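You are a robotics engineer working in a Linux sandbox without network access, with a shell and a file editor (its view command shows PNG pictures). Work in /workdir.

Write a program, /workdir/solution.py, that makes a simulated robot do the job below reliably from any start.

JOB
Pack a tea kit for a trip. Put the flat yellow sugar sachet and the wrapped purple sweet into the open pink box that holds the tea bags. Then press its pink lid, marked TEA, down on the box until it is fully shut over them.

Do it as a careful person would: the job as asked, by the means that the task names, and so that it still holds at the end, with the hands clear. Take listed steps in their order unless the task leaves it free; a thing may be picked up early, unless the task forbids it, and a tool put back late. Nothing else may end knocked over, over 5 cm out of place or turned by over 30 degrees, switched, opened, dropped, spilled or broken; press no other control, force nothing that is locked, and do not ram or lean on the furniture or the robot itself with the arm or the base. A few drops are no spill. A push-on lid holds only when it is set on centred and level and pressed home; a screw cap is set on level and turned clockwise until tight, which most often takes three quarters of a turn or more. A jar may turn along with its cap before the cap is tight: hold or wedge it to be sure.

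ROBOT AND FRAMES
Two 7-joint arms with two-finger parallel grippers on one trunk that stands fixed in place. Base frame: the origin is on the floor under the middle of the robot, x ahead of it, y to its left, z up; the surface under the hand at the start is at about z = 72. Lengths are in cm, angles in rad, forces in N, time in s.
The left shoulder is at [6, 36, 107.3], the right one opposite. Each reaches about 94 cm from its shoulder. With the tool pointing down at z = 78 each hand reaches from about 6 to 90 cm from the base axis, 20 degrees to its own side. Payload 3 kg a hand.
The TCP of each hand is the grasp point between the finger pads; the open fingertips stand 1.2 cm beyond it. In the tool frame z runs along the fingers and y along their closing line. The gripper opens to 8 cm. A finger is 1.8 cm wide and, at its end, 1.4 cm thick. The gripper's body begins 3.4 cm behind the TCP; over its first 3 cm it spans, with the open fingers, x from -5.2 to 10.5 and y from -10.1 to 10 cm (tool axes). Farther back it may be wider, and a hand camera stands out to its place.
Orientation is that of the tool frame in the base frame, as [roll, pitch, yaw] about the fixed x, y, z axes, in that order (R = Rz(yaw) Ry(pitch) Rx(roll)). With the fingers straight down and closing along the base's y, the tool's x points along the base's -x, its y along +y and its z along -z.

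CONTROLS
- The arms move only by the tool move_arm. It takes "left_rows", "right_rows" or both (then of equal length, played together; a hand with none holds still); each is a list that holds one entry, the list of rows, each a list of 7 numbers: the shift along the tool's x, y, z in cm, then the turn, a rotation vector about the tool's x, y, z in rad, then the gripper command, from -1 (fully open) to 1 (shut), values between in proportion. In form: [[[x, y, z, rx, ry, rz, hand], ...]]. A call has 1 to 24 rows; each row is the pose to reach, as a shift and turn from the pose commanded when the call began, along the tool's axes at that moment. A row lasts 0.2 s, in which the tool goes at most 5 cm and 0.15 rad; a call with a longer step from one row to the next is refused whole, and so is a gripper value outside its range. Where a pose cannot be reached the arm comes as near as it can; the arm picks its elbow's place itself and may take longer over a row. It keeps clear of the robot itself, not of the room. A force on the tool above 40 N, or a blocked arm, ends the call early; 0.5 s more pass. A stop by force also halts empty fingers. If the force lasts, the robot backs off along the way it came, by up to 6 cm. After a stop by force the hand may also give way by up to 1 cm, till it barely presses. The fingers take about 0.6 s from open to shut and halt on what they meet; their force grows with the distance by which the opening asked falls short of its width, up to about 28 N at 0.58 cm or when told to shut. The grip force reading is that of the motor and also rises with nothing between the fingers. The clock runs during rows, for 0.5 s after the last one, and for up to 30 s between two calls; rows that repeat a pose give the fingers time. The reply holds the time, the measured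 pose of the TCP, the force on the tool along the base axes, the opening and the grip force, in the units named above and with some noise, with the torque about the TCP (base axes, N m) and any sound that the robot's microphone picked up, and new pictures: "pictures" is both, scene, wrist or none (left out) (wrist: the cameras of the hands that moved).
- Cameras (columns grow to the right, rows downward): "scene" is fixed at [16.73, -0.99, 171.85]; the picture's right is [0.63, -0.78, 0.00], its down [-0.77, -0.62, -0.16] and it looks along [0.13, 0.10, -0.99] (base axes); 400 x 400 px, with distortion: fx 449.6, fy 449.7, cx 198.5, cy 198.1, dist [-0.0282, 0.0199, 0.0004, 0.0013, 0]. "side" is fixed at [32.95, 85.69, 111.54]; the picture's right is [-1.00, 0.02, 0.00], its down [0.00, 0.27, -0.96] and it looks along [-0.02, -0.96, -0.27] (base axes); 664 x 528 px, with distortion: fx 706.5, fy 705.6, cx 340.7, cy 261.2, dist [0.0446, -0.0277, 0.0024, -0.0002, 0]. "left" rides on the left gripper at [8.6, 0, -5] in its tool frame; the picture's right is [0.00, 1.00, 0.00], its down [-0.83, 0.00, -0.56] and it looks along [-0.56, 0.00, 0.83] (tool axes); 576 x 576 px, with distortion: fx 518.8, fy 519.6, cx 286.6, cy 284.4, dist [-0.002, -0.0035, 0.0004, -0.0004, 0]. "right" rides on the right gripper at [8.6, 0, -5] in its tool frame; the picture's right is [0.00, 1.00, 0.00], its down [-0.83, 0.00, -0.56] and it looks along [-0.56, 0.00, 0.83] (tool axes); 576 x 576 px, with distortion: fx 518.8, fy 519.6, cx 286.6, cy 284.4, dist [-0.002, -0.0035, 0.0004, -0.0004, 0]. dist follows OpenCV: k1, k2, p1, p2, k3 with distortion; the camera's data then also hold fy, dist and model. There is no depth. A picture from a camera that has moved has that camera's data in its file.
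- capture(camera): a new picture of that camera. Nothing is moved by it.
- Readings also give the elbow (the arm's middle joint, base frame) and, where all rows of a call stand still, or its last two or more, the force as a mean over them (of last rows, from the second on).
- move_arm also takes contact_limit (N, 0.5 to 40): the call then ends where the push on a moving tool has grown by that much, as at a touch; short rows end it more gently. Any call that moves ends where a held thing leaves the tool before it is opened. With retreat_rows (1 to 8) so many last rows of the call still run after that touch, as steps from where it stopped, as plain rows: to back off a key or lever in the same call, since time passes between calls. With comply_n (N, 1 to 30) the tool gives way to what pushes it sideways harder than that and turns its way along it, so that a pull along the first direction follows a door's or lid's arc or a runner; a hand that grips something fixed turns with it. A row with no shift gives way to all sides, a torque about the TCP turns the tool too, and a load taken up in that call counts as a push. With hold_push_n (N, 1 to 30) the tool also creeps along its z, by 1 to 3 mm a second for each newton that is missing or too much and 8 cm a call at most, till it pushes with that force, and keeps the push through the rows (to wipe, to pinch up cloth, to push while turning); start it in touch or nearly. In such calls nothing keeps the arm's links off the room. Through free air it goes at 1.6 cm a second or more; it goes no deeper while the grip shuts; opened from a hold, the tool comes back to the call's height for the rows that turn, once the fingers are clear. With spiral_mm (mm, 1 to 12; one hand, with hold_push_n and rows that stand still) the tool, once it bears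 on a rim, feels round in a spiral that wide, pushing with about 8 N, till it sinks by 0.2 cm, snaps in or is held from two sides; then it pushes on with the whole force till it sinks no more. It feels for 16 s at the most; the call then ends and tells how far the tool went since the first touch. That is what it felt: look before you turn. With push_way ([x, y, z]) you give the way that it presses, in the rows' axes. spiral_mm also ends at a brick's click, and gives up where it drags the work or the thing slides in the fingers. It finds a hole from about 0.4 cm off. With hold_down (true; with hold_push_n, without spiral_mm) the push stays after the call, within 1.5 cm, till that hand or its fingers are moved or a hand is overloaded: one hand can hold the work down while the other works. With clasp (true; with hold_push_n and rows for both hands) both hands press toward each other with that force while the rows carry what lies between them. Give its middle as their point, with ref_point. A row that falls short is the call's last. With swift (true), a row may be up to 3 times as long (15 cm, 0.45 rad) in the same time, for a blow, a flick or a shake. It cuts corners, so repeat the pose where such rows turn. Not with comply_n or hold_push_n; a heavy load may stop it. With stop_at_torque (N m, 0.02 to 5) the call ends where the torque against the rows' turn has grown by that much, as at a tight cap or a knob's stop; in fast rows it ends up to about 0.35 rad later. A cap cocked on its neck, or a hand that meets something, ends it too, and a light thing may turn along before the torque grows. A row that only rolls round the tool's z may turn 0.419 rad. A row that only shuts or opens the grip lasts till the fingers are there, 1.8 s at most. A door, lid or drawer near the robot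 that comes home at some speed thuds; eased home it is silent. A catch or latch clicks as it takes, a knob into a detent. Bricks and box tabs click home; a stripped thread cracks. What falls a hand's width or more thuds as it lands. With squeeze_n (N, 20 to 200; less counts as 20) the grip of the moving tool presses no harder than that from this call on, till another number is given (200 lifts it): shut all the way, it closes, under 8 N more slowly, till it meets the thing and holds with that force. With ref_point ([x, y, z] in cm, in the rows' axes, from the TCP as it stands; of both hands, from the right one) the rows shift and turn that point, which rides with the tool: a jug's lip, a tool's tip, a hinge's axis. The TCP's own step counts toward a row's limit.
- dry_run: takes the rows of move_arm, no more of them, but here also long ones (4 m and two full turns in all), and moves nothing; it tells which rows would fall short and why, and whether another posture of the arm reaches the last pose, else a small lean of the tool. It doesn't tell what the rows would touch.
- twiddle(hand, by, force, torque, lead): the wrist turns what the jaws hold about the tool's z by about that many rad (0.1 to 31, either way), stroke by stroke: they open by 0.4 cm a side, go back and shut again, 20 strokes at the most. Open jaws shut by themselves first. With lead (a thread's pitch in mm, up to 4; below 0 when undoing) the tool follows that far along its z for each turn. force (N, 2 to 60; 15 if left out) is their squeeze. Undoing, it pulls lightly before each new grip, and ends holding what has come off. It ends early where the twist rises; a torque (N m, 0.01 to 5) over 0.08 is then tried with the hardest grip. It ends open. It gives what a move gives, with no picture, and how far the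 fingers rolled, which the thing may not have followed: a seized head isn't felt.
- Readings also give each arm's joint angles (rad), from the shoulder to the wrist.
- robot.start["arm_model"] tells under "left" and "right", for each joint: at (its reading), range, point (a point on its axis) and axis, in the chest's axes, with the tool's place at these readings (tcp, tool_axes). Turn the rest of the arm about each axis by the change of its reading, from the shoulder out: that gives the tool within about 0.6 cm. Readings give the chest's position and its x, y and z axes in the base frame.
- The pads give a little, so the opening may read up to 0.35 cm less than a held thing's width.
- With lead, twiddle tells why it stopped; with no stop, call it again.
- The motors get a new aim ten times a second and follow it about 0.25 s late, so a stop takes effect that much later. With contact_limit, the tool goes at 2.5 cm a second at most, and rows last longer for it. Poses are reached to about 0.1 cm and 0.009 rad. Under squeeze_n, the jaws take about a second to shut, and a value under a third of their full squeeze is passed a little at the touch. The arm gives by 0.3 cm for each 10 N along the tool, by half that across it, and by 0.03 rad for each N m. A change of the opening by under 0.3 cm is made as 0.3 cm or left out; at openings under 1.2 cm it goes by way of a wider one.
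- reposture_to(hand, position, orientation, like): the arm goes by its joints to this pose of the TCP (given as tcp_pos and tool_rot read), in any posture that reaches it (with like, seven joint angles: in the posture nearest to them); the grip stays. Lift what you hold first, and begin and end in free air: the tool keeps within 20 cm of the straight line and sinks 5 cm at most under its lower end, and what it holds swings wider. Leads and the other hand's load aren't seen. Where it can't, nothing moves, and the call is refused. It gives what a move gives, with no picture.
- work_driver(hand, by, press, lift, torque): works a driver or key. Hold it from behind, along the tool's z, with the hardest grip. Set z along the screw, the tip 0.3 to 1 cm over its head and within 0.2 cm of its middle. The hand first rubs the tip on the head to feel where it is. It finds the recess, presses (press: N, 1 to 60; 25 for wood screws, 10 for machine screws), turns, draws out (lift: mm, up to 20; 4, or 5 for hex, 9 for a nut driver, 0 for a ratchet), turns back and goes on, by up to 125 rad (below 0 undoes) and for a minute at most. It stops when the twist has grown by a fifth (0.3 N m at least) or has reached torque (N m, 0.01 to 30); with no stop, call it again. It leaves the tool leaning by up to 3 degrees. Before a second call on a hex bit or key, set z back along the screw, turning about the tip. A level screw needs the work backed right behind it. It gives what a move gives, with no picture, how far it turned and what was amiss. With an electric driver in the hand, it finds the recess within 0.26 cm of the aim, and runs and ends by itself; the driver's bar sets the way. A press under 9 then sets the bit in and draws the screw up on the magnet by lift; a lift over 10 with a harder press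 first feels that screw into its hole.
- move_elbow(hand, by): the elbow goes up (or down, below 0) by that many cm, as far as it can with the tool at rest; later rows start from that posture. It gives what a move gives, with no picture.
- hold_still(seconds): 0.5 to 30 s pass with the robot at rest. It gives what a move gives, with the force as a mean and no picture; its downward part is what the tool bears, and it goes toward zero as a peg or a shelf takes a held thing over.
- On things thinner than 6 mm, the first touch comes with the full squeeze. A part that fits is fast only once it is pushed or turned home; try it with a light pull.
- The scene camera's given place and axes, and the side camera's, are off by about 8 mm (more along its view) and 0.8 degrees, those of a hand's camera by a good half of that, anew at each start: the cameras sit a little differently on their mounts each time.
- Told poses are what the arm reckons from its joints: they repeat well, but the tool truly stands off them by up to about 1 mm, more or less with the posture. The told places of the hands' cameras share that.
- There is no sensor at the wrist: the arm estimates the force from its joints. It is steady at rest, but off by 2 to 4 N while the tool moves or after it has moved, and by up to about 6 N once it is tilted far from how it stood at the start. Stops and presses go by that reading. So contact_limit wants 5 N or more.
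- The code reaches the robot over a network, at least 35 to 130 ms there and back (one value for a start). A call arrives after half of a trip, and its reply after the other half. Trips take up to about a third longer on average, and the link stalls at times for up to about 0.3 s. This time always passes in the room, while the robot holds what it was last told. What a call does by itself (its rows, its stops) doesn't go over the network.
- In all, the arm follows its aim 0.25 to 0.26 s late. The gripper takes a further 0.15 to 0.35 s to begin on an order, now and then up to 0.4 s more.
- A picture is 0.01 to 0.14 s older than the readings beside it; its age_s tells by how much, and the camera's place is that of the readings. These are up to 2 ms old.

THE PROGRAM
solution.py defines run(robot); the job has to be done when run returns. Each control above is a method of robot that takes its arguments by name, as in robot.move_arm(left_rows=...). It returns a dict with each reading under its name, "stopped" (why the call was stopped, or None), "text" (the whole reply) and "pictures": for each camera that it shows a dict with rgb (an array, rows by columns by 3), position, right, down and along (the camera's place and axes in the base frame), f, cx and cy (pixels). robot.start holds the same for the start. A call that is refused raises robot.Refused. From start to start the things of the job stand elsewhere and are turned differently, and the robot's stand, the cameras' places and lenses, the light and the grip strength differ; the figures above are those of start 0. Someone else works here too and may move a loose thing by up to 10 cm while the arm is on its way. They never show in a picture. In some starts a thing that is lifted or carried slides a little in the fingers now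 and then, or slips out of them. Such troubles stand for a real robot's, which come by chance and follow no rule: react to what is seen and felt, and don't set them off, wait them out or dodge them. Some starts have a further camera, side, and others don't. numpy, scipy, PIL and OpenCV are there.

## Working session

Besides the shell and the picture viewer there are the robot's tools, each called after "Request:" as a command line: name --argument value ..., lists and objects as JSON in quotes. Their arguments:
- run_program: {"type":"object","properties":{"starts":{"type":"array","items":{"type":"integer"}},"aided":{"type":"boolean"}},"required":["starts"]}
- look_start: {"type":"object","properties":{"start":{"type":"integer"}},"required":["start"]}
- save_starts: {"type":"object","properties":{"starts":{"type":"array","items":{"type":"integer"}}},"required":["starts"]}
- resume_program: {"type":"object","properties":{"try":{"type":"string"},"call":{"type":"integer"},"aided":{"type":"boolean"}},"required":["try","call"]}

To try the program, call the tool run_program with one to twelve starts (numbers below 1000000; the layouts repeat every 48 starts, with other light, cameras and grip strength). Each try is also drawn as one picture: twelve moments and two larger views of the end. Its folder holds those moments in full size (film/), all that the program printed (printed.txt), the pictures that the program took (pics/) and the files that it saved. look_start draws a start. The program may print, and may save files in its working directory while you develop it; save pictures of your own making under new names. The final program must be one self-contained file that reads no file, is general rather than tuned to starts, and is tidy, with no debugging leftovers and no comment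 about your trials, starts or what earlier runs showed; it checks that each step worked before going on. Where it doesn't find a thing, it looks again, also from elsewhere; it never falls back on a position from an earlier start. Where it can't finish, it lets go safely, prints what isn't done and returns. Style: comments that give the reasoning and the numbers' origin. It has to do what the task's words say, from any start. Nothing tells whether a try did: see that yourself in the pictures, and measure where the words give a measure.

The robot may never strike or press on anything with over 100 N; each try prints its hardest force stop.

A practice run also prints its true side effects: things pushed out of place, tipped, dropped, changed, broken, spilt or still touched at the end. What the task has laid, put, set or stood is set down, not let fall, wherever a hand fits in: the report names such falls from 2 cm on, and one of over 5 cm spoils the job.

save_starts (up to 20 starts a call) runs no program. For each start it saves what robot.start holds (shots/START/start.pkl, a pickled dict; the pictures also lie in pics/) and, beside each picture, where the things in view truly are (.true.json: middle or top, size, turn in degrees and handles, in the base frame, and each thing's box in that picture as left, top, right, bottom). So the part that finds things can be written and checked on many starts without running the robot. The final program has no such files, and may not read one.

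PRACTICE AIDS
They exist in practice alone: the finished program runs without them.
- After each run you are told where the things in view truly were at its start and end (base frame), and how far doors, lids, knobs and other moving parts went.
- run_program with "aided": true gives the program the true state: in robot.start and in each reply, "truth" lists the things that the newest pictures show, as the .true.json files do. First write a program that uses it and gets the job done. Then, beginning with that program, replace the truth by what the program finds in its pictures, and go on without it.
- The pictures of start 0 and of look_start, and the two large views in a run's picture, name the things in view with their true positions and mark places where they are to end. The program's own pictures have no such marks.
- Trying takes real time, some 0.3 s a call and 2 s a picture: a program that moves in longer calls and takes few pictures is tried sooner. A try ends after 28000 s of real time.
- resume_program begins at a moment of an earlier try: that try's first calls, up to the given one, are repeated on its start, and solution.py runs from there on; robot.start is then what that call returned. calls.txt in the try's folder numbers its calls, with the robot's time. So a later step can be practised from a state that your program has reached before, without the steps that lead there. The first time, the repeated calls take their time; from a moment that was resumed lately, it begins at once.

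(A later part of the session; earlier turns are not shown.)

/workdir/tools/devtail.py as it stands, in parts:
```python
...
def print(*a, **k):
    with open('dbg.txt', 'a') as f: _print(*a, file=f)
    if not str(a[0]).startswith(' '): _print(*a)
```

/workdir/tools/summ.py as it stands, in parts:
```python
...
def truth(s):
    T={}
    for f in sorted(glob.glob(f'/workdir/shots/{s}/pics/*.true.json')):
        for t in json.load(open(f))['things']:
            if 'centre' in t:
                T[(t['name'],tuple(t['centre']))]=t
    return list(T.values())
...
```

```bash
cd /workdir && cat tools/build.sh tools/devtail.py tools/lib.py tools/show.py tools/calls.py tools/t_fit.py tools/t_spot.py tools/summ2.py tools/xhead.py tools/x2.py; ls runs; ls runs/011_start4 | head -30
```

```text
#!/bin/bash
# usage: build.sh [final | extra.py ...]
cd /workdir
cat src/[a-z]_*.py > solution.py
if [ "$1" != final ]; then cat "$@" tools/devtail.py >> solution.py; fi
python3 -m py_compile solution.py && wc -l solution.py


# ---- development logging (never part of the final file)
import pickle as _pk, time as _tm, traceback as _tb
class _Log:
    def __init__(s, robot):
        s._r = robot; s.start = robot.start; s.Refused = robot.Refused; s.log = [('start', {}, robot.start)]
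    def __getattr__(s, n):
        f = getattr(s._r, n)
        def call(**k):
            r = f(**k)
            st = [x.name for x in _tb.extract_stack()[:-1] if 'solution' in x.filename or x.filename.startswith('<')]
            s.log.append(('/'.join(st[2:]), {a: b for a, b in k.items()}, r))
            return r
        return call
np.set_printoptions(suppress=True, linewidth=200, legacy="1.25")
_run = run
def run(robot):
    g = _Log(robot)
    try:
        _run(g)
    finally:
        _pk.dump(g.log, open('log.pkl', 'wb'))
_print = print
def print(*a, **k):
    with open('dbg.txt', 'a') as f: _print(*a, file=f)
    if not str(a[0]).startswith(' '): _print(*a)
import glob,pickle,sys
exec(''.join(open(f).read() for f in sorted(glob.glob('/workdir/src/[a-z]_*.py'))))
sys.path.insert(0,'/workdir/tools')
from mont import mont
def log(run):
    run=sorted(glob.glob(f'/workdir/runs/{run}*'))[0]
    return [(e[0],e[-1]) if len(e)==2 else (e[0],e[2]) for e in pickle.load(open(run+'/log.pkl','rb'))]
def pics(run,h):
    return [(t,r,r['pictures'][h]) for t,r in log(run) if h in (r.get('pictures') or {})]
def overlay(sh):
    im=sh.rgb[...,::-1].astype(np.uint8).copy()
    for m,c in ((sh.masks[BOX],(0,255,0)),(sh.masks[SWEET],(0,0,255)),(sh.masks[SACHET],(255,128,0))):
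        e=m&~ndimage.binary_erosion(m); im[e]=c
    return im
def draw(im,sh,name,T,c=(0,255,255)):
    cv2.polylines(im,[cv2.convexHull(sh.project(apply(T,SHAPES[name])).round().astype(np.int32))],True,c,1)
def hand(r,h):
    return pose(r[h+'_tcp_pos'],Rotation.from_euler('xyz',r[h+'_tool_rot']).as_matrix())@FINGERS_DOWN
np.set_printoptions(suppress=True,precision=3,linewidth=170)
def mounts(run):
    import re
    run=sorted(glob.glob(f'/workdir/runs/{run}*'))[0]; out={}
    for m in re.finditer(r'mount (\w+) \[([^\]]*)\]',open((glob.glob(run+'/dbg.txt')+[run+'/printed.txt'])[0]).read()):
        out[m[1]]=offset(np.array(m[2].split(','),float))
    return out
def shot_of(run,i,L=None):
    L=L or log(run); r=L[i][1]; h=[c for c in r['pictures']][0]
    if h=='scene': return Shot(r['pictures'][h]),None
    H=hand(r,h); M=mounts(run).get(h)
    return Shot(r['pictures'][h],None if M is None else H@M),H
def resid(im,sh,name,T,reach=3):
    pts,n,f,_=sh.edges(name,T,reach); g=((f-sh.project(apply(T,pts)))*n).sum(1)
    for a,b,c in zip(f,n,g): cv2.line(im,tuple(a.round().astype(int)),tuple((a+b*c*10).round().astype(int)),(0,255,0),1)
from lib import *
run=sys.argv[1]; a=int(sys.argv[2]) if len(sys.argv)>2 else 0; b=int(sys.argv[3]) if len(sys.argv)>3 else None
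w=int(sys.argv[4]) if len(sys.argv)>4 else 300
ims=[];labs=[]
for i,(t,r) in enumerate(log(run)):
    if i<max(a,1) or (b and i>b): continue
    for c,p in (r.get('pictures') or {}).items():
        ims.append(cv2.resize(p['rgb'][...,::-1],(w,w),interpolation=cv2.INTER_AREA)); labs.append(f"{i} {t.split('/')[-3] if t.count('/')>1 else t} {c[0]} {r[c+'_tcp_pos'][2] if c in('left','right') else ''}")
cv2.imwrite('/workdir/tmp/a.png',mont(ims,max(1,1800//w),None,labs))
from lib import *
run=sorted(glob.glob(f'/workdir/runs/{sys.argv[1]}*'))[0]; a=int(sys.argv[2]) if len(sys.argv)>2 else 1; b=int(sys.argv[3]) if len(sys.argv)>3 else 9999
for i,(t,k,r) in enumerate(pickle.load(open(run+'/log.pkl','rb'))):
    if not a<=i<=b or 'time' not in r: continue
    h='left' if 'left_rows' in k else 'right'
    extra=[l for l in r['text'].split('\n') if l.startswith('heard')]
    print(i,'/'.join(t.split('/')[-4:]),h[0],r['time'],r[h+'_tcp_pos'],r[h+'_ft_force'],r[h+'_grip_width'],r[h+'_gripper_force'],(r['stopped'] or '')[:150],*extra)
    if len(sys.argv)>4:
        for x in r.get('truth',[]):
            if 'centre' in x and x['name'] in('yellow sugar sachet','wrapped sweet','pink tea box','pink tea box lid'): print('       ',x['name'],x['centre'],x.get('yaw'),x.get('tilt'),x.get('foot_top_z'),x.get('top_z',''))
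from lib import *
def tr(r,n):
    for x in r.get('truth',[]):
        if x['name']==n and 'centre' in x: return x
runs=sys.argv[1:]
for run in runs:
    L=log(run); print('==',run); n=0; held=None; box=lid=None
    for i,(t,r) in enumerate(L):
        x=tr(r,'pink tea box'); 
        if x: box=upright(*x['centre'][:2],72,np.radians(x['yaw']))
        x=tr(r,'pink tea box lid')
        if x: lid=upright(*x['centre'][:2],x['centre'][2]-0.55,np.radians(x['yaw']))
        if i==0 or not r.get('pictures') or 'scene' in r['pictures']: continue
        sh,H=shot_of(run,i,L); out=''
        if 'find' in t and apart(H,box)<4 and n<3:
            n+=1; sh=Shot(list(r['pictures'].values())[0])
            out=' find '+str([(w[:2,3].round(1).tolist(),round(float(s),2),round(float(w[2,3]),2)) for w,s in (fit(BOX,sh,w,ROUGHLY_STANDING) for w in spot(BOX,sh))])
        elif 'shut' in t and 'look_again' in t:
            T,s=fit(LID,sh,lid,ROUGHLY_STANDING); out=f' lid {step_of(np.linalg.inv(lid)@T)[[0,1,2,5]]} {s:.2f}'
        elif 'shut' in t and 'check_hold' in t:
            if held is None: held=upright(0,0,-1.5,0)
            T,s=fit(LID,sh,H@held,IN_HAND,(40,20,8,3,2)); held=np.linalg.inv(H)@T; out=f' held {step_of(held)} {s:.2f}'
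            if 'pick' not in t:
                sh.hidden=ndimage.binary_dilation(sh.region(apply(T,SHAPES[LID])),iterations=10)
                B,s=fit(BOX,sh,box); rel=step_of(np.linalg.inv(T)@B@upright(0,0,0,np.pi*(abs(wrap(yaw_of(T)-yaw_of(B)))>1.5)))
                out+=f' box-in-lid {rel[[0,1,2,5]]} {s:.2f}'
        elif 'bring/check_hold' in t:
            B,s=fit(BOX,sh,box); out=f' box {step_of(np.linalg.inv(box)@B)[[0,1,2,5]]} {s:.2f}'
        if out: print(i,out)
from lib import *
from summ import truth
import time
N={BOX:'pink tea box',LID:'pink tea box lid',SACHET:'yellow sugar sachet',SWEET:'wrapped sweet'}
ims=[]
for s in range(32):
    d=pickle.load(open(f'/workdir/shots/{s}/start.pkl','rb')); T={t['name']:t for t in truth(s)}
    t0=time.time(); sh=Shot(d['pictures']['scene']); im=overlay(sh); o=f'{s:2d} '
    for n in N:
        c=spot(n,sh); t=T.get(N[n])
        for w in c: draw(im,sh,n,w)
        o+=f'| {n} '+(' '.join('%.1f'%np.linalg.norm(w[:2,3]-t['centre'][:2])+('/%.0f'%np.degrees(wrap(yaw_of(w)-np.radians(t.get('yaw',35)),np.pi)) if i==0 else '') for i,w in enumerate(c)) if t else '?%d'%len(c)).ljust(14)
    print(o,'%.1fs'%(time.time()-t0)); ims.append(im)
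cv2.imwrite('/workdir/tmp/m.png',mont(ims[16:28],4))
from summ import *
for s in sorted(map(int,os.listdir('/workdir/shots'))):
    d=pickle.load(open(f'/workdir/shots/{s}/start.pkl','rb'))
    T={t['name']:t for t in truth(s)}
    f=lambda n: (f"{T[n]['centre'][0]:5.1f},{T[n]['centre'][1]:5.1f} {T[n].get('yaw',0):5.0f}" if n in T else '        none     ')
    print(f"{s:2d}",'S' if 'side' in d['pictures'] else '-','sach',f('yellow sugar sachet'),'| sweet',f('wrapped sweet'),'| box',f('pink tea box'),'| lid',f('pink tea box lid'),'| sug',f('pink sugar box'))

NAMES={SACHET:'yellow sugar sachet',SWEET:'wrapped sweet',LID:'pink tea box lid',BOX:'pink tea box'}
def true(r,n):
    x=[t for t in r['truth'] if t['name']==NAMES[n] and 'centre' in t][0]
    if 'corners' in x:
        c=np.array(x['corners']);e=[np.linalg.norm(c[i]-c[(i+1)%4]) for i in range(2)]
        i=int(np.argmax(e)); v=c[i]-c[i+1]+c[(i+3)%4]-c[(i+2)%4]; yaw=np.arctan2(v[1],v[0])
    else: yaw=np.radians(x['yaw'])
    return upright(*x['centre'],yaw),x
def tell(r,n):
    T,x=true(r,n); return f"{n} {x['centre']} yaw {np.degrees(yaw_of(T)):.0f} tilt {x.get('tilt')} {x.get('foot_top_z',x.get('top_z'))}"

def run(robot):
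    a=Arm(robot,'left'); Arm(robot,'right').park()
    spot0=a.easier_way(upright(36,14,80,0)); a.opening=3; a.travel(spot0)
    for step in (0.05,0.1,0.3,1.0):
        out=[]
        for i in range(7):
            a.move(at_height(spot0,73.7+0.013*i+step))
            s=a.follow(a.line(at_height(spot0,72.6-step),step),contact_limit=6)
            out.append((round(a.at[2,3],2),'40N' if s and '40 N' in s else bool(s)))
        print('touch',step,out)
    # lid drag
    a.travel(a.above(true(robot.start,LID)[0],95)); a.look()
    for push,op,d,dyaw in ((8,3,(-6,0),0),(6,0,(3,-3),0),(8,4,(0,4),0.5)):
        T=true(a.reply,LID)[0]; g=a.easier_way(at_height(T,76)); a.opening=op; a.travel(g)
        a.feel(at_height(g,73.8),0.2); print('on lid',a.at[2,3])
        goal=a.at@upright(0,0,0,dyaw); goal[:2,3]+=d
        s=a.follow(a.line(goal,0.7),hold_push_n=push); print('drag',s,a.at[:3,3],a.reading('ft_force'))
        a.rise_to(84); a.look(); print('drag',push,op,d,T[:2,3],'->',tell(a.reply,LID))
    a.travel(a.above(true(robot.start,SWEET)[0],90)); a.look()
    for name,op,turns in ((SWEET,5,(0.5,0.8,1.05,1.3,1.57)),(SACHET,5,(0.3,0.6))):
        a.travel(a.above(true(robot.start,name)[0],90)); a.look()
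        for turn in turns:
            T=true(a.reply,name)[0]; g=a.easier_way(at_height(T,77)@upright(0,0,0,turn)); a.opening=op; a.travel(g,80)
            a.move(at_height(g,73.8),1); a.move(at_height(g,73.4),0.2)
            w=a.grip(1.3 if name==SACHET else 0,squeeze_n=20); a.look(); a.rise_to(75); a.look()
            print('grasp',turn,'w',w,a.reading('gripper_force'),'left over',np.degrees(wrap(yaw_of(true(a.reply,name)[0])-yaw_of(a.at),np.pi)).round(),tell(a.reply,name))
            a.move(at_height(g,73.45),0.5); a.grip(op); a.rise_to(80); a.look()
003_start1
004_start11
005_start11
006_start11
007_start11
008_start4
009_start4
010_start0
010_start1
010_start2
010_start3
010_start5
010_start6
010_start7
010_start8
011_start4
calls.txt
dbg.txt
film
film.png
log.pkl
pics
printed.txt
solution.py
```

```bash
cd /workdir && python3 tools/summ2.py; python3 tools/t_spot.py 2>&1 | tail -40; cat shots/8/*scene*.true.json 2>/dev/null | head -80 || ls shots/8
```

```text
 0 S sach  40.0,-10.0     0 | sweet  53.4,-12.4   -89 | box  26.7,  1.6  -101 | lid  39.0, 29.0   -90 | sug  61.5, -5.0    28
 1 S sach  35.0,-10.0     0 | sweet  26.5,-18.7   171 | box  33.6, 14.6   -49 | lid  34.0, 29.0   -90 | sug  56.5, -5.0    28
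 2 S sach  40.0,-10.0     0 | sweet  35.4,-21.9   -34 | box  41.4,  9.0   -66 | lid  39.0, 29.0   -90 | sug  61.5, -5.0    28
 3 S sach  45.0,-15.0     0 | sweet  30.5,  1.4   -33 | box  42.0, 12.4    91 | lid  44.0, 24.0   -90 | sug  66.5,-10.0    28
 4 S sach  45.0,-15.0     0 | sweet  34.0,  0.6  -119 | box  49.5,  3.5     8 | lid  44.0, 24.0   -90 | sug  66.5,-10.0    28
 5 S sach  45.0,-15.0     0 | sweet  31.0,  7.2  -134 | box  40.7,  4.2   -12 | lid  44.0, 24.0   -90 | sug  66.5,-10.0    28
 6 S sach  40.0,-10.0     0 | sweet  25.8,-10.2    31 | box  27.6, 16.5  -110 | lid  39.0, 29.0   -90 | sug  61.5, -5.0    28
 7 S sach  45.0,-15.0     0 | sweet  30.2, -5.9  -163 | box  41.8, 11.7     5 | lid  44.0, 24.0   -90 | sug  66.5,-10.0    28
 8 S sach  40.0,-20.0     0 | sweet  53.3,-18.6    99 | box  28.2, 19.8   142 | lid  39.0, 19.0   -90 | sug  61.5,-15.0    28
 9 S sach  45.0,-10.0     0 | sweet  40.7, 20.5   -79 | box  37.2,  3.6   175 | lid  44.0, 29.0   -90 | sug  66.5, -5.0    28
10 S sach  40.0,-10.0     0 | sweet  53.2,  9.8    24 | box  27.3, 21.0  -162 | lid  39.0, 29.0   -90 | sug  61.5, -5.0    28
11 S sach  45.0,-10.0     0 | sweet  40.8, 17.7   -24 | box  50.3,  2.3   -22 | lid  44.0, 29.0   -90 | sug  66.5, -5.0    28
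12 S sach  40.0,-15.0     0 | sweet  31.9,-24.8   -29 | box  47.8, -5.7   155 | lid         none      | sug  61.5,-10.0    28
13 S sach  55.0,-15.0     0 | sweet  54.2,-27.3    98 | box  60.5, -3.4   -10 | lid  54.0, 24.0   -90 | sug  76.5,-10.0    28
14 S sach  40.0,-10.0     0 | sweet  34.5,  2.7    61 | box  27.9, 12.9  -109 | lid  39.0, 29.0   -90 | sug  61.5, -5.0    28
15 S sach  55.0,-15.0     0 | sweet  47.1,-23.1   -52 | box  43.1, 24.6   -42 | lid  54.0, 24.0   -90 | sug  76.5,-10.0    28
16 S sach  55.0,-15.0     0 | sweet  56.3, 10.3  -152 | box  43.0, 12.5   -24 | lid  54.0, 24.0   -90 | sug         none     
17 S sach  40.0,-10.0     0 | sweet  29.8, 12.6   -76 | box  28.9, -0.9  -128 | lid  39.0, 29.0   -90 | sug  61.5, -5.0    28
18 S sach  40.0, -5.0     0 | sweet  50.9, 14.7   138 | box  32.9, 13.6  -169 | lid  39.0, 34.0   -90 | sug  61.5,  0.0    28
19 S sach  45.0,-15.0     0 | sweet  34.6, -1.0   -71 | box  34.9, 10.1   -37 | lid  44.0, 24.0   -90 | sug  66.5,-10.0    28
20 S sach  35.0, -5.0     0 | sweet  43.6, -5.9   -57 | box  23.8, 21.3   -69 | lid  34.0, 34.0   -90 | sug  56.5,  0.0    28
21 S sach  45.0,-10.0     0 | sweet  37.8,-22.5   -45 | box  33.5,  2.0    91 | lid  44.0, 29.0   -90 | sug  66.5, -5.0    28
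22 S sach  40.0,-15.0     0 | sweet  30.0,  0.2   -64 | box  31.8,  9.2    30 | lid  39.0, 24.0   -90 | sug  61.5,-10.0    28
23 S sach  45.0,-15.0     0 | sweet  29.8,-20.2   147 | box  35.0,  5.4  -146 | lid  44.0, 24.0   -90 | sug  66.5,-10.0    28
24 S sach  40.0,-15.0     0 | sweet  50.6,-16.7    57 | box  30.7,  5.0   122 | lid  39.0, 24.0   -90 | sug  61.5,-10.0    28
25 S sach  35.0,-10.0     0 | sweet  22.8, 19.0   -98 | box  36.0, 16.1   102 | lid  34.0, 29.0   -90 | sug  56.5, -5.0    28
26 S sach  45.0,-10.0     0 | sweet  49.1,-19.9    72 | box  50.5, 11.7   -70 | lid  44.0, 29.0   -90 | sug  66.5, -5.0    28
27 S sach  45.0, -5.0     0 | sweet  39.2,-13.4  -125 | box  34.9, 11.2   174 | lid  44.0, 34.0   -90 | sug  66.5,  0.0    28
28 S sach  45.0,-10.0     0 | sweet  46.7, 12.7   -38 | box  32.2, 21.4   -10 | lid  44.0, 29.0   -90 | sug  66.5, -5.0    28
29 S sach  45.0,-10.0     0 | sweet  44.8,-18.2   167 | box  51.0,  6.0   -68 | lid  44.0, 29.0   -90 | sug  66.5, -5.0    28
30 S sach  35.0,-15.0     0 | sweet  27.3,-12.3   -94 | box  38.5,  5.5   -70 | lid  34.0, 24.0   -90 | sug  56.5,-10.0    28
31 S sach  35.0,-15.0     0 | sweet  28.1,-22.5   137 | box  35.5, 10.2  -132 | lid  34.0, 24.0   -90 | sug  56.5,-10.0    28
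 0 | tea box 0.7/-4 39.5   | lid 1.2/0 43.6    | sachet 1.2/-1        | sweet 1.3/-1         0.4s
 1 | tea box 0.9/-3        | lid 0.8/0 43.4 42.4| sachet 0.9/0         | sweet 0.9/-3 47.5    0.5s
 2 | tea box 0.7/-2        | lid 1.0/0 40.6    | sachet 1.0/1         | sweet 0.9/1          0.3s
 3 | tea box 2.1/-1 3.9    | lid 2.2/0 2.9     | sachet 5.1/14        | sweet 2.2/2          0.3s
 4 | tea box 1.2/-0 21.9   | lid 1.7/0 40.6    | sachet 0.9/-0        | sweet 1.1/1          0.4s
 5 | tea box 0.5/5         | lid 0.6/0 43.7 42.2| sachet 0.6/-1        | sweet 0.8/-2         0.4s
 6 | tea box 0.6/-2 39.5   | lid 0.6/0         | sachet 0.7/-0        | sweet 0.6/-0         0.3s
 7 | tea box 0.5/2         | lid 0.7/0 42.1 41.0| sachet 0.2/-0        | sweet 0.1/-1         0.4s
 8 | tea box 2.2/0 50.6 50.9| lid 2.3/0 43.8    | sachet 2.5/0         | sweet 2.5/1          0.4s
 9 | tea box 2.1/-2        | lid 1.8/0 44.9 45.0 44.0| sachet 2.6/-0        | sweet 1.9/-2         0.5s
10 | tea box 1.5/-3        | lid 2.1/0         | sachet 2.0/-0        | sweet 2.6/2          0.3s
11 | tea box 0.6/-0        | lid 0.6/0 41.4    | sachet 0.8/0         | sweet 0.7/-2         0.3s
12 | tea box 1.0/2         | lid ?3            | sachet 0.9/-1        | sweet 0.8/-0         0.4s
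13 | tea box 1.1/2         | lid 1.4/0 42.2    | sachet 1.3/1         | sweet 1.2/-1         0.3s
14 | tea box 1.7/-3        | lid 1.9/0 40.3    | sachet 1.3/-1        | sweet 1.5/-3         0.3s
15 | tea box 0.1/5         | lid 0.2/0 40.6    | sachet 0.2/0         | sweet 0.2/1          0.3s
16 | tea box 1.0/2         | lid 1.5/0 43.1    | sachet 0.7/-1        | sweet 1.0/2          0.3s
17 | tea box 1.6/1 32.0    | lid 42.2/30 41.8  | sachet 1.5/-1        | sweet 1.4/-1         0.4s
18 | tea box 1.7/4 33.2    | lid 1.8/0         | sachet 2.0/-0        | sweet 1.8/-1         0.3s
19 | tea box 0.7/-1 16.5   | lid 41.2/-60      | sachet 0.6/-0        | sweet 0.6/-1         0.3s
20 | tea box 0.7/2 39.0    | lid 0.6/0         | sachet 1.1/0         | sweet 0.9/-0         0.3s
21 | tea box 0.6/-1        | lid 0.8/0 42.0 40.8| sachet 0.9/0         | sweet 1.0/2          0.5s
22 | tea box 1.9/0         | lid 2.0/0 42.7 41.4 42.9| sachet 2.3/0         | sweet 2.0/-2         0.5s
23 | tea box 0.8/3         | lid 1.1/0 42.8 42.1 41.3| sachet 0.5/-1        | sweet 0.5/0          0.5s
24 | tea box 1.0/6 34.9    | lid 1.0/0 42.5 40.7| sachet 1.3/0         | sweet 1.4/-1         0.4s
25 | tea box 2.2/3         | lid 2.2/0         | sachet 2.4/0         | sweet 2.0/-0         0.2s
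26 | tea box 0.8/2         | lid 41.7/-60      | sachet 0.4/1         | sweet 0.3/-0         0.3s
27 | tea box 1.7/-1 34.2   | lid 1.8/0 43.7 44.0 42.9| sachet 1.9/-0        | sweet 2.0/-2         0.5s
28 | tea box 0.9/2         | lid 0.9/0         | sachet 0.8/7         | sweet 0.9/3          0.2s
29 | tea box 1.2/1         | lid 1.4/0 40.1    | sachet 1.0/-0        | sweet 1.0/-2         0.3s
30 | tea box 0.8/2         | lid 43.4/30 43.8 0.7 42.4| sachet 1.1/-1        | sweet 1.0/-1         0.5s
31 | tea box 0.4/-3        | lid 0.4/0 41.9    | sachet 0.5/0         | sweet 0.4/0          0.3s
```

```bash
cd /workdir && ls shots/8 shots/8/pics; python3 - <<'E'
import sys; sys.path.insert(0,'tools')
from summ import truth
for t in truth(8): print(t)
E
python3 tools/show.py 010_start8 0 200 300; python3 tools/calls.py 010_start8 60 110
```

```text
shots/8:
pics
start.pkl

shots/8/pics:
000_left.json
000_left.png
000_left.true.json
000_right.json
000_right.png
000_right.true.json
000_scene.json
000_scene.png
000_scene.true.json
000_side.json
000_side.png
000_side.true.json
{'name': 'yellow sugar sachet', 'centre': [40.0, -20.0, 72.3], 'corners': [[44.0, -18.2, 72.3], [43.1, -16.8, 72.3], [35.9, -21.8, 72.3], [36.9, -23.2, 72.3]], 'top_z': 72.7, 'box': [257, 318, 314, 331]}
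{'name': 'wrapped sweet', 'centre': [53.3, -18.6, 72.5], 'size': [3.6, 2.0, 1.1], 'yaw': 99.0, 'tilt': 0, 'foot_top_z': [72.0, 73.1], 'box': [198, 321, 211, 330]}
{'name': 'pink tea box', 'centre': [28.2, 19.8, 74.3], 'size': [9.2, 6.6, 4.6], 'yaw': 142.0, 'tilt': 0, 'foot_top_z': [72.0, 76.6], 'box': [323, 370, 416, 440]}
{'name': 'pink sugar box lid', 'centre': [61.5, -15.0, 76.5], 'size': [10.0, 7.4, 1.1], 'yaw': 28.0, 'tilt': 0, 'foot_top_z': [75.9, 77.0], 'box': [112, 297, 184, 320]}
{'name': 'pink sugar box', 'centre': [61.5, -15.0, 74.3], 'size': [9.2, 6.6, 4.6], 'yaw': 28.0, 'tilt': 0, 'foot_top_z': [72.0, 76.6], 'box': [115, 313, 182, 339]}
{'name': 'lid', 'centre': [70.0, -41.0, 93.0], 'size': [3.2, 3.2, 1.3], 'yaw': -90.0, 'tilt': 0, 'foot_top_z': [92.3, 93.6], 'box': [125, 186, 142, 194]}
{'name': 'gold-banded cup', 'centre': [54.2, 17.8, 75.5], 'size': [9.5, 6.6, 7.0], 'yaw': 165.0, 'tilt': 0, 'foot_top_z': [72.0, 79.0], 'handles': [[50.3, 18.9, 76.3]], 'box': [94, 349, 177, 427]}
{'name': 'gold-banded cup', 'centre': [56.6, 7.6, 75.5], 'size': [9.5, 6.6, 7.0], 'yaw': 175.0, 'tilt': 0, 'foot_top_z': [72.0, 79.0], 'handles': [[52.6, 8.0, 76.3]], 'box': [101, 325, 177, 376]}
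{'name': 'water bottle', 'centre': [70.0, -41.0, 82.6], 'size': [6.4, 6.4, 21.3], 'yaw': -90.0, 'tilt': 0, 'foot_top_z': [72.0, 93.3], 'box': [118, 194, 156, 301]}
{'name': 'small paper scrap', 'centre': [70.4, 32.7, 72.1], 'corners': [[70.9, 31.6, 72.1], [70.9, 33.8, 72.0], [69.9, 33.8, 72.1], [69.9, 31.6, 72.1]], 'top_z': 72.2, 'own_corners': [[69.9, 33.8, 72.1], [69.9, 31.6, 72.1], [70.9, 31.6, 72.1], [70.9, 33.8, 72.0]], 'lies_open': 1.0}
{'name': 'sponge', 'centre': [57.0, -38.0, 73.6], 'corners': [[61.3, -41.2, 72.3], [58.3, -32.8, 72.3], [52.6, -34.8, 73.7], [55.7, -43.2, 74.9]], 'top_z': 75.2, 'box': [182, 278, 224, 307]}
{'name': 'black napkin holder', 'centre': [72.5, 1.5, 75.7], 'size': [9.6, 7.7, 7.4], 'yaw': -140.0, 'tilt': 0, 'foot_top_z': [72.0, 79.4], 'box': [-2, 316, 74, 382]}
{'name': 'pink tea box lid', 'centre': [39.0, 19.0, 72.5], 'size': [10.0, 7.4, 1.1], 'yaw': -90.0, 'tilt': 0, 'foot_top_z': [72.0, 73.1], 'box': [236, 395, 307, 441]}
{'name': 'kettle base contact', 'centre': [81.5, -18.0, 74.6], 'moves': 'slides', 'axis': [0.0, 0.0, -1.0], 'now': -0.0, 'shut_open': [0.0, 0.4]}
{'name': 'black kettle base', 'centre': [81.5, -18.0, 73.2], 'size': [17.5, 17.5, 2.4], 'yaw': -90.0, 'tilt': 0, 'foot_top_z': [72.0, 74.4], 'box': [-2, 309, 87, 341]}
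60 pack/pick/move/follow r 102.8 [53.37, -18.62, 76.99] [1.2, -2.0, 1.4] 3.99 0.1 
61 look_again/look/move/follow r 103.6 [53.36, -18.61, 77.0] [1.3, -2.1, 1.3] 3.99 0.1 
62 pack/pick/move/follow r 105.0 [53.24, -18.57, 74.93] [-0.5, -2.8, 0.0] 3.99 0.0 
63 pack/pick/move/follow r 106.1 [53.28, -18.54, 74.8] [0.1, -1.8, 1.5] 3.99 0.0 stopped in row 2 (right hand): the force on the tool changed by as much as was asked; the commanded pose now lies on the row's line, as far along as t
64 insist/look/move/follow r 107.0 [53.28, -18.54, 74.81] [0.0, -1.9, 1.7] 3.99 0.0 
65 insist/rise_to/move/follow r 110.0 [53.29, -18.52, 85.98] [-0.2, -1.5, 1.9] 3.99 0.0 
66 pick/find/travel/follow r 111.2 [53.65, -20.55, 94.97] [0.4, -1.8, 0.4] 3.99 0.2 
67 find/look/move/follow r 112.0 [53.63, -20.52, 95.03] [0.3, -1.7, 1.0] 3.99 0.1 
68 pack/pick/travel/follow r 113.6 [53.31, -18.68, 81.9] [0.3, -3.3, 1.4] 3.99 0.1 
69 look_again/look/move/follow r 114.5 [53.3, -18.67, 81.94] [0.1, -3.4, 1.7] 3.99 0.0 
70 pack/pick/move/follow r 117.1 [53.29, -18.5, 77.02] [0.0, -1.7, 1.2] 3.99 0.0 
71 look_again/look/move/follow r 117.9 [53.29, -18.5, 77.04] [0.1, -1.7, 1.3] 3.99 0.2 
72 pack/pick/move/follow r 119.4 [53.28, -18.58, 74.99] [0.1, -2.1, 0.5] 3.99 0.2 
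73 pack/pick/move/follow r 120.8 [53.37, -18.52, 73.61] [-0.1, -2.0, 1.1] 3.99 0.0 
74 pack/pick/feel/follow r 122.5 [53.4, -18.53, 73.59] [-0.7, -3.0, 1.7] 3.99 0.0 stopped in row 5 (right hand): the force on the tool changed by as much as was asked; the commanded pose now lies on the row's line, as far along as t
75 insist/look/move/follow r 123.3 [53.44, -18.55, 73.64] [0.3, -3.2, 2.5] 3.99 0.1 
76 insist/rise_to/move/follow r 126.5 [53.35, -18.55, 85.88] [-0.6, -2.5, 0.3] 3.99 0.0 
77 pick/find/travel/follow r 127.8 [53.64, -20.47, 95.06] [0.1, -2.6, 0.3] 3.99 0.1 
78 find/look/move/follow r 128.6 [53.64, -20.45, 95.04] [-0.5, -2.5, 0.6] 3.99 0.2 
79 pack/pick/travel/follow r 130.0 [53.28, -18.64, 82.03] [-0.2, -3.7, 2.2] 3.99 0.1 
80 look_again/look/move/follow r 130.8 [53.3, -18.62, 81.99] [-0.1, -2.7, 1.6] 3.99 0.0 
81 pack/pick/move/follow r 133.5 [53.29, -18.6, 77.06] [1.0, -2.5, 1.3] 3.99 0.0 
82 look_again/look/move/follow r 134.3 [53.25, -18.58, 77.02] [1.2, -2.2, 1.5] 3.99 0.0 
83 pack/pick/move/follow r 135.8 [53.35, -18.61, 75.03] [0.0, -3.2, 1.1] 3.99 0.1 
84 pack/pick/move/follow r 137.3 [53.36, -18.58, 73.59] [-0.5, -1.3, 4.2] 3.99 0.0 
85 pack/pick/feel/follow r 139.1 [53.34, -18.6, 73.57] [0.2, -1.9, 3.0] 3.99 0.1 stopped in row 6 (right hand): the force on the tool changed by as much as was asked; the commanded pose now lies on the row's line, as far along as t
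86 insist/look/move/follow r 139.9 [53.34, -18.61, 73.6] [-0.1, -2.0, 1.9] 3.99 0.1 
87 insist/rise_to/move/follow r 143.1 [53.34, -18.64, 85.89] [1.6, -2.3, 0.7] 3.99 0.1 
88 pick/find/travel/follow r 144.3 [53.61, -20.55, 95.0] [-1.0, -2.6, -0.7] 3.99 0.0 
89 find/look/move/follow r 145.2 [53.63, -20.52, 95.0] [-1.3, -2.7, -0.1] 3.99 0.0 
90 pack/pick/travel/follow r 146.6 [53.27, -18.54, 82.09] [-0.4, -1.4, 1.3] 3.99 0.0 
91 look_again/look/move/follow r 147.4 [53.25, -18.59, 82.05] [-0.1, -1.7, 0.6] 3.99 0.1 
92 pack/pick/move/follow r 150.1 [53.32, -18.58, 77.0] [0.3, -2.6, 1.0] 3.99 0.0 
93 look_again/look/move/follow r 151.0 [53.33, -18.59, 76.97] [0.2, -2.6, 1.1] 3.99 0.1 
94 pack/pick/move/follow r 152.4 [53.3, -18.6, 74.99] [0.1, -1.1, 0.5] 3.99 0.0 
95 pack/pick/move/follow r 153.8 [53.37, -18.56, 73.61] [-0.5, -0.7, 1.4] 3.99 0.0 
96 pack/pick/feel/follow r 155.6 [53.4, -18.54, 73.57] [-1.2, -3.5, 1.4] 3.99 0.1 stopped in row 6 (right hand): the force on the tool changed by as much as was asked; the commanded pose now lies on the row's line, as far along as t
97 insist/look/move/follow r 156.4 [53.36, -18.59, 73.62] [0.4, -2.8, 2.2] 3.99 0.1 
98 insist/rise_to/move/follow r 159.6 [53.27, -18.59, 85.93] [1.5, -1.7, -1.4] 3.99 0.0 
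99 pick/find/travel/follow r 160.8 [53.61, -20.55, 94.97] [-0.3, -1.8, -0.5] 3.99 0.1 
100 find/look/move/follow r 161.7 [53.62, -20.51, 95.01] [0.0, -1.8, 0.8] 3.99 0.0 
101 pack/pick/travel/follow r 163.2 [53.3, -18.58, 81.94] [0.5, -2.0, 0.3] 3.99 0.2 
102 look_again/look/move/follow r 164.1 [53.35, -18.61, 81.95] [0.0, -1.8, 0.2] 3.99 0.0 
103 pack/pick/move/follow r 166.7 [53.35, -18.59, 77.06] [-0.4, -1.7, 0.6] 3.99 0.2 
104 look_again/look/move/follow r 167.5 [53.34, -18.6, 77.07] [-0.4, -1.8, 0.6] 3.99 0.1 
105 pack/pick/move/follow r 169.0 [53.28, -18.56, 74.99] [0.2, -1.7, 0.9] 3.99 0.0 
106 pack/pick/move/follow r 170.4 [53.35, -18.49, 73.65] [1.7, 0.0, 1.6] 3.99 0.0 
107 pack/pick/feel/follow r 172.1 [53.35, -18.52, 73.57] [-0.8, -1.3, 0.8] 3.99 0.0 stopped in row 5 (right hand): the force on the tool changed by as much as was asked; the commanded pose now lies on the row's line, as far along as t
108 insist/look/move/follow r 172.9 [53.31, -18.6, 73.6] [0.0, 0.2, 1.4] 3.99 0.1 
109 insist/rise_to/move/follow r 176.1 [53.34, -18.6, 86.0] [-0.4, -2.0, 1.7] 3.99 0.0 
110 travel/rise_to/move/follow r 177.9 [53.45, -18.64, 101.93] [0.8, -2.3, -0.1] 3.99 0.1 
```

View /workdir/tmp/a.png

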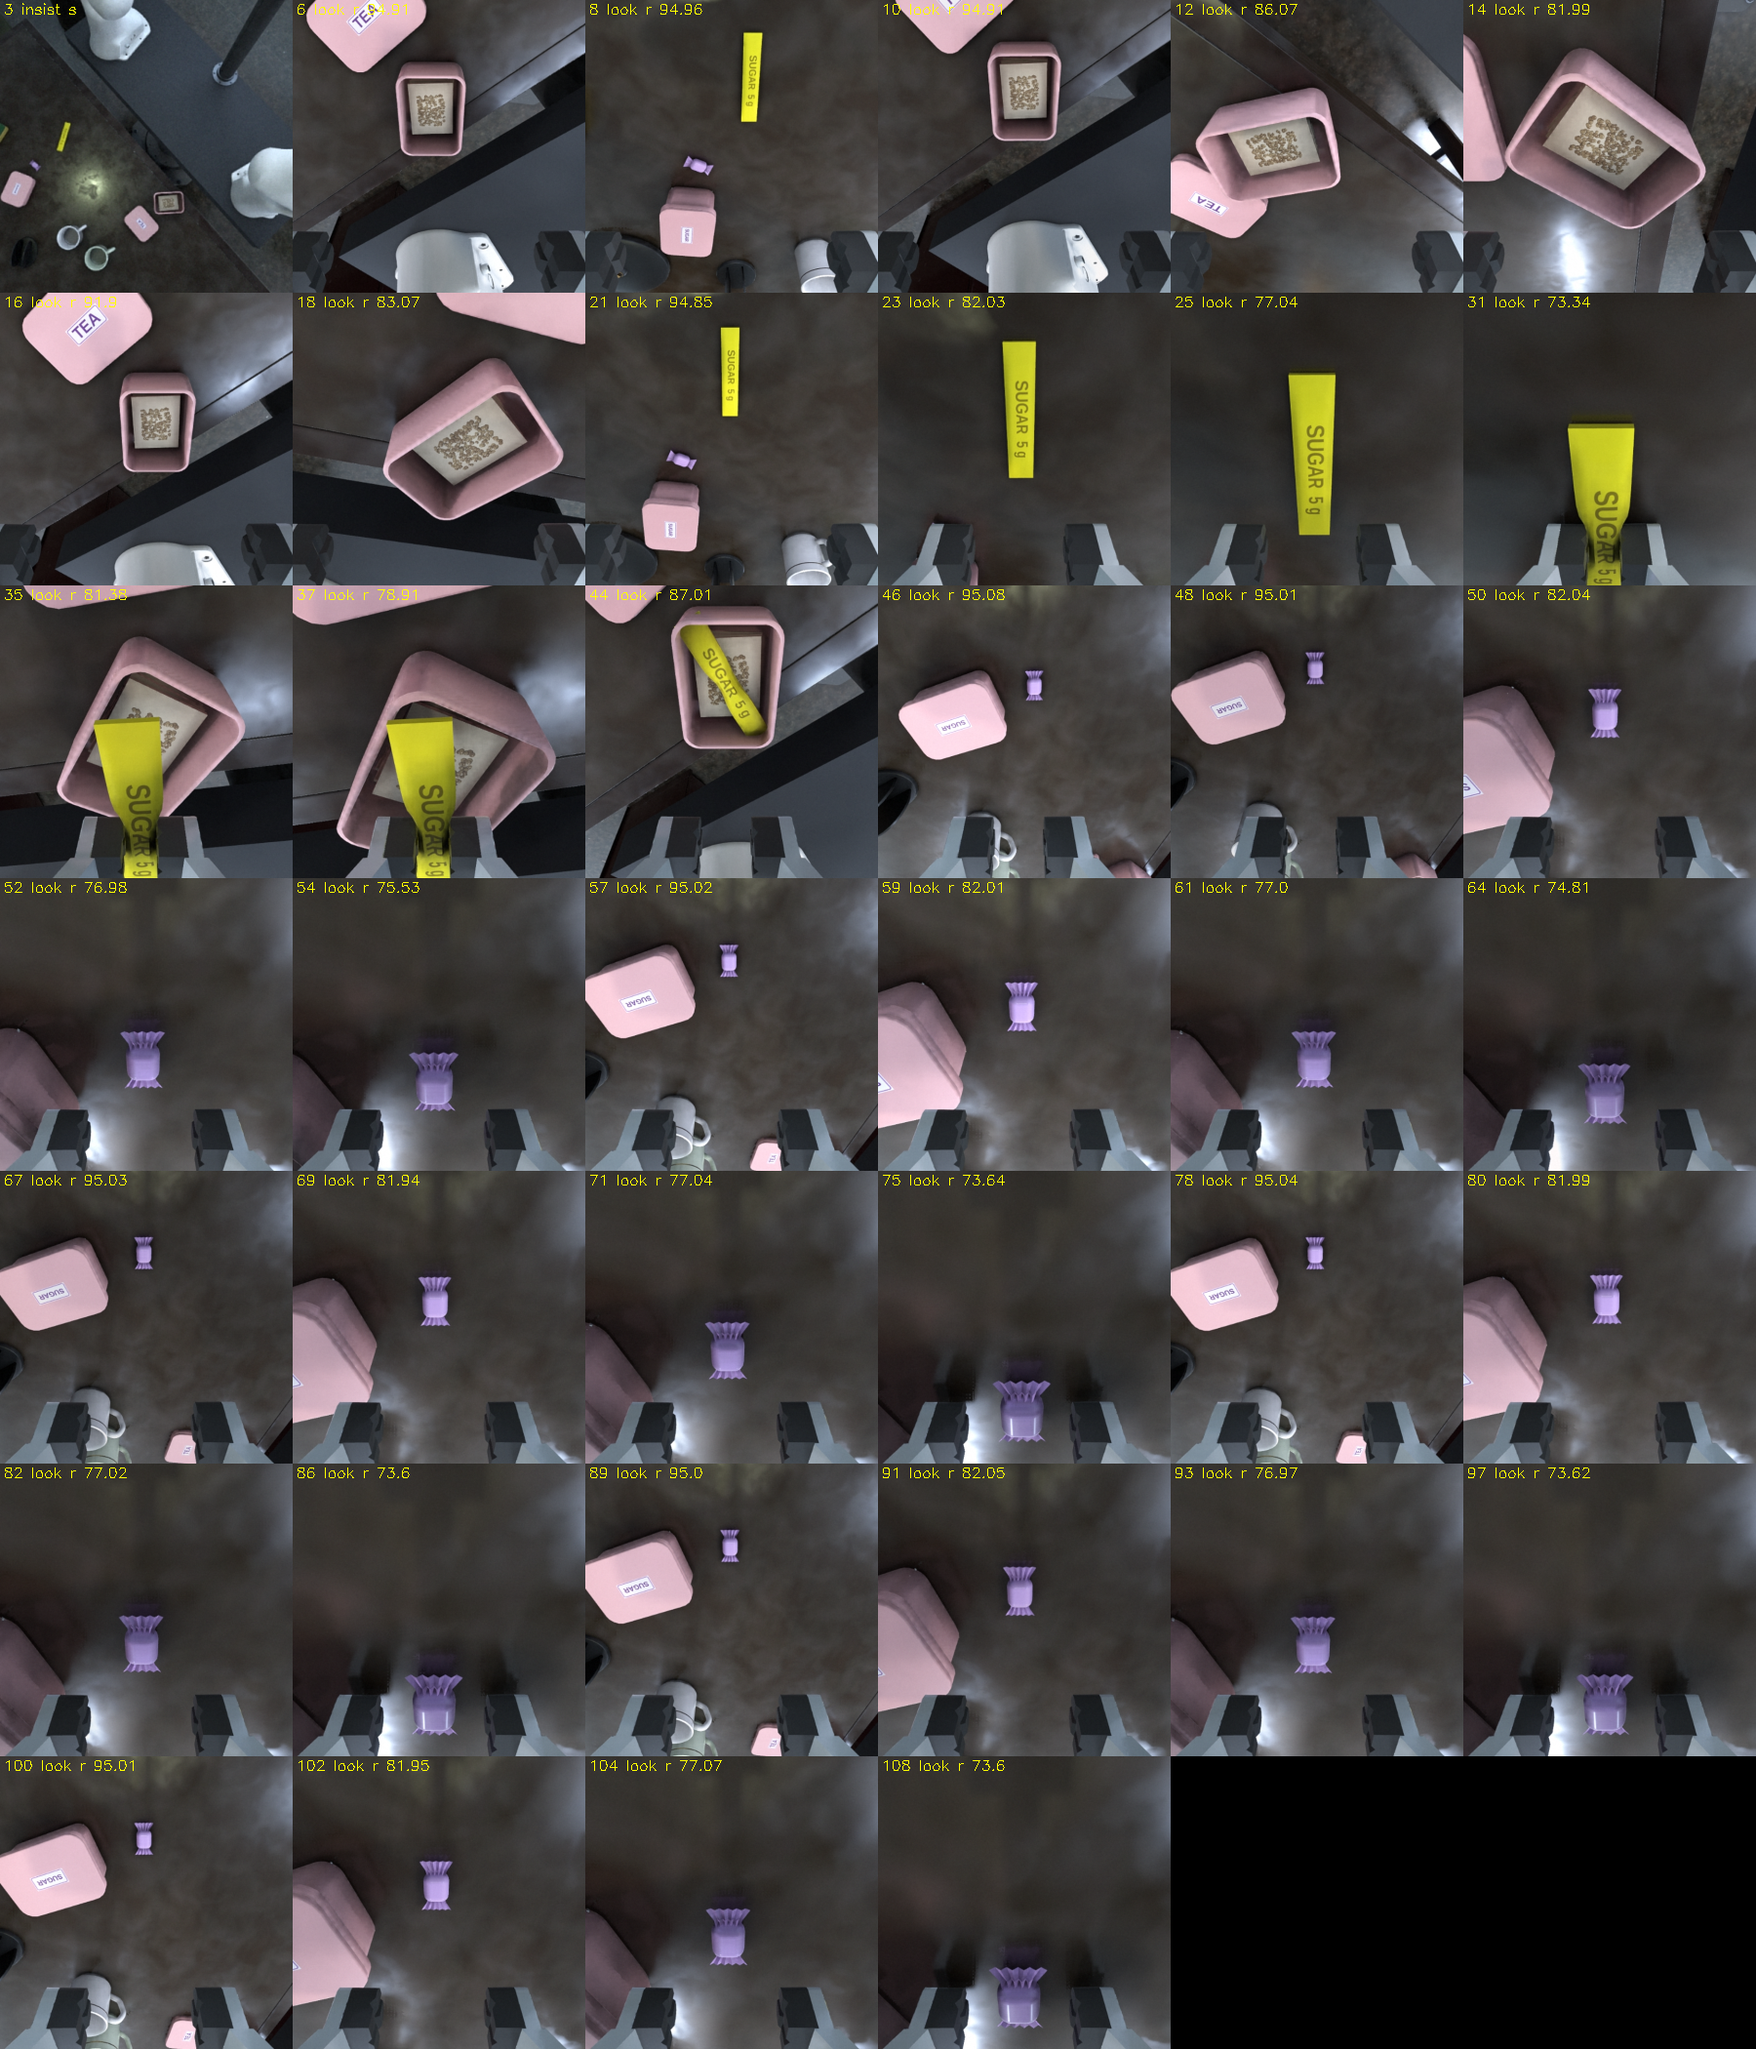

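```bash
cd /workdir && python3 - <<'E'
import pickle,glob
L=pickle.load(open('runs/010_start8/log.pkl','rb'))
for i in (53,63,74): 
    t,k,r=L[i]; print(i,t,{a:b for a,b in k.items() if 'rows' not in a}, [ [round(x,2) for x in row] for row in list(k.values())[0][0]]); print(r['text'][:1200]); print()
# statistics of stops in all runs
for run in sorted(glob.glob('runs/010*')+glob.glob('runs/009*')+glob.glob('runs/008*')):
    try: L=pickle.load(open(run+'/log.pkl','rb'))
    except: continue
    n=0;s=[]
    for i,e in enumerate(L):
        if len(e)<3: continue
        t,k,r=e
        if 'contact_limit' in k and 'feel' not in t:
            n+=1
            if r['stopped']: h='left' if 'left_rows' in k else 'right'; s.append((i,r[h+'_tcp_pos'][2]))
    print(run,n,s)
E
```

```text
53 run/run/insist/pack/pick/move/follow {'contact_limit': 6.0} [[-0.01, 0.02, 0.99, -0.0, -0.0, -0.0, 0.0], [-0.02, 0.04, 1.98, -0.0, -0.01, -0.0, 0.0]]
time: 92.0
left_tcp_pos: [40.66, 59.72, 102.03]
left_tool_rot: [3.14, 0.002, -2.545]
left_ft_force: [1.9, 1.4, 0.5]
left_wrist_torque: [-0.15, 0.2, 0.04]
left_grip_width: 8.0
left_gripper_force: 0.0
left_joint angles: [-0.353, -0.332, -0.243, 2.555, -0.103, 0.908, 0.077]
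left_elbow: [2.79, 36.89, 139.78]
right_tcp_pos: [53.3, -18.62, 75.52]
right_tool_rot: [-3.139, 0.004, -1.41]
right_ft_force: [0.4, -1.6, 1.0]
right_wrist_torque: [0.21, 0.06, 0.07]
right_grip_width: 3.99
right_gripper_force: 0.1
right_joint angles: [-0.012, 0.548, 0.295, 2.316, -0.478, 0.328, -1.035]
right_elbow: [29.31, -33.92, 130.1]
right joints allow a turn about the tool's z of: [4.189, -2.967]
chest position: [-0.02, -0.02, 107.29]
chest axes: [[1.0, 0.0, 0.0001], [0.0, 1.0, 0.0001], [-0.0001, -0.0001, 1.0]]
stopped in row 2 (right hand): the force on the tool changed by as much as was asked; the commanded pose now lies on the row's line, as far along as the tool got

63 run/run/insist/pack/pick/move/follow {'contact_limit': 6.0} [[-0.0, -0.01, 0.33, -0.0, -0.0, 0.0, 0.0], [-0.0, -0.03, 0.67, -0.0, -0.0, 0.0, 0.0], [-0.0, -0.04, 1.0, -0.0, -0.0, 0.0, 0.0], [-0.0, -0.06, 1.33, -0.0, -0.0, 0.0, 0.0]]
time: 106.1
left_tcp_pos: [40.66, 59.72, 102.02]
left_tool_rot: [3.14, 0.002, -2.545]
left_ft_force: [1.6, -0.1, 0.5]
left_wrist_torque: [0.12, 0.08, -0.09]
left_grip_width: 8.0
left_gripper_force: 0.0
left_joint angles: [-0.353, -0.332, -0.243, 2.555, -0.103, 0.908, 0.077]
left_elbow: [2.79, 36.89, 139.78]
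right_tcp_pos: [53.28, -18.54, 74.8]
right_tool_rot: [-3.14, -0.005, -1.41]
right_ft_force: [0.1, -1.8, 1.5]
right_wrist_torque: [0.26, 0.08, 0.04]
right_grip_width: 3.99
right_gripper_force: 0.0
right_joint angles: [0.007, 0.567, 0.276, 2.307, -0.501, 0.319, -1.012]
right_elbow: [29.69, -33.62, 129.71]
right joints allow a turn about the tool's z of: [4.189, -2.967]
chest position: [-0.01, -0.01, 107.29]
chest axes: [[1.0, 0.0, 0.0], [0.0, 1.0, 0.0], [0.0, 0.0, 1.0]]
stopped in row 2 (right hand): the force on the tool changed by as much as was asked; the commanded pose now lies on the row's line, as far along as the tool got

74 run/run/insist/pack/pick/feel/follow {'contact_limit': 6.0} [[0.0, 0.01, 0.09, -0.0, 0.0, 0.0, 0.0], [0.0, 0.02, 0.18, -0.0, 0.0, 0.0, 0.0], [0.01, 0.02, 0.27, -0.0, 0.0, 0.0, 0.0], [0.01, 0.03, 0.36, -0.0, 0.0, 0.0, 0.0], [0.01, 0.04, 0.45, -0.0, 0.0, 0.0, 0.0], [0.01, 0.05, 0.55, -0.0, 0.0, 0.0, 0.0], [0.01, 0.05, 0.64, -0.0, 0.0, 0.0, 0.0], [0.02, 0.06, 0.73, -0.0, 0.01, 0.0, 0.0], [0.02, 0.07, 0.82, -0.0, 0.01, 0.0, 0.0], [0.02, 0.08, 0.91, -0.0, 0.01, 0.0, 0.0]]
time: 122.5
left_tcp_pos: [40.66, 59.72, 102.02]
left_tool_rot: [3.14, 0.002, -2.545]
left_ft_force: [1.9, 0.0, -0.5]
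left_wrist_torque: [0.15, 0.22, 0.0]
left_grip_width: 8.0
left_gripper_force: 0.1
left_joint angles: [-0.353, -0.332, -0.243, 2.555, -0.103, 0.908, 0.077]
left_elbow: [2.79, 36.89, 139.78]
right_tcp_pos: [53.4, -18.53, 73.59]
right_tool_rot: [-3.131, -0.004, -1.41]
right_ft_force: [-0.7, -3.0, 1.7]
right_wrist_torque: [0.39, -0.03, 0.35]
right_grip_width: 3.99
right_gripper_force: 0.0
right_joint angles: [0.028, 0.6, 0.248, 2.293, -0.527, 0.29, -0.991]
right_elbow: [30.38, -33.3, 128.79]
right joints allow a turn about the tool's z of: [4.189, -2.967]
chest position: [-0.02, -0.01, 107.29]
chest axes: [[1.0, 0.0, 0.0001], [0.0, 1.0, 0.0], [-0.0001, 0.0, 1.0]]
stopped in row 5 (right hand): the force on the tool changed by as much as was asked; the commanded pose now lies on the row's line, as far along as the tool got

runs/008_start4 13 []
runs/009_start4 15 []
runs/010_start0 15 []
runs/010_start1 5 []
runs/010_start2 5 []
runs/010_start3 15 []
runs/010_start5 13 []
runs/010_start6 15 []
runs/010_start7 13 []
runs/010_start8 22 [(53, 75.52), (63, 74.8)]
```

```bash
cd /workdir && grep -h "down\|seat\|press" runs/010*/dbg.txt runs/009*/dbg.txt | head -40; ls runs/010_start0/film | head -20; python3 - <<'E'
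import cv2,numpy as np
a=cv2.imread('/workdir/start0/pics/000_side.png'); print(a.shape)
cv2.imwrite('/workdir/tmp/a.png',cv2.resize(a,None,fx=2,fy=2,interpolation=cv2.INTER_CUBIC))
E
```

```text
00_0s.png
01_7s.png
02_25s.png
03_37s.png
04_49s.png
05_66s.png
06_79s.png
07_96s.png
08_109s.png
09_123s.png
10_146s.png
11_157s.png
(528, 664, 3)grep: runs/010*/dbg.txt: No such file or directory
grep: runs/009*/dbg.txt: No such file or directory
```

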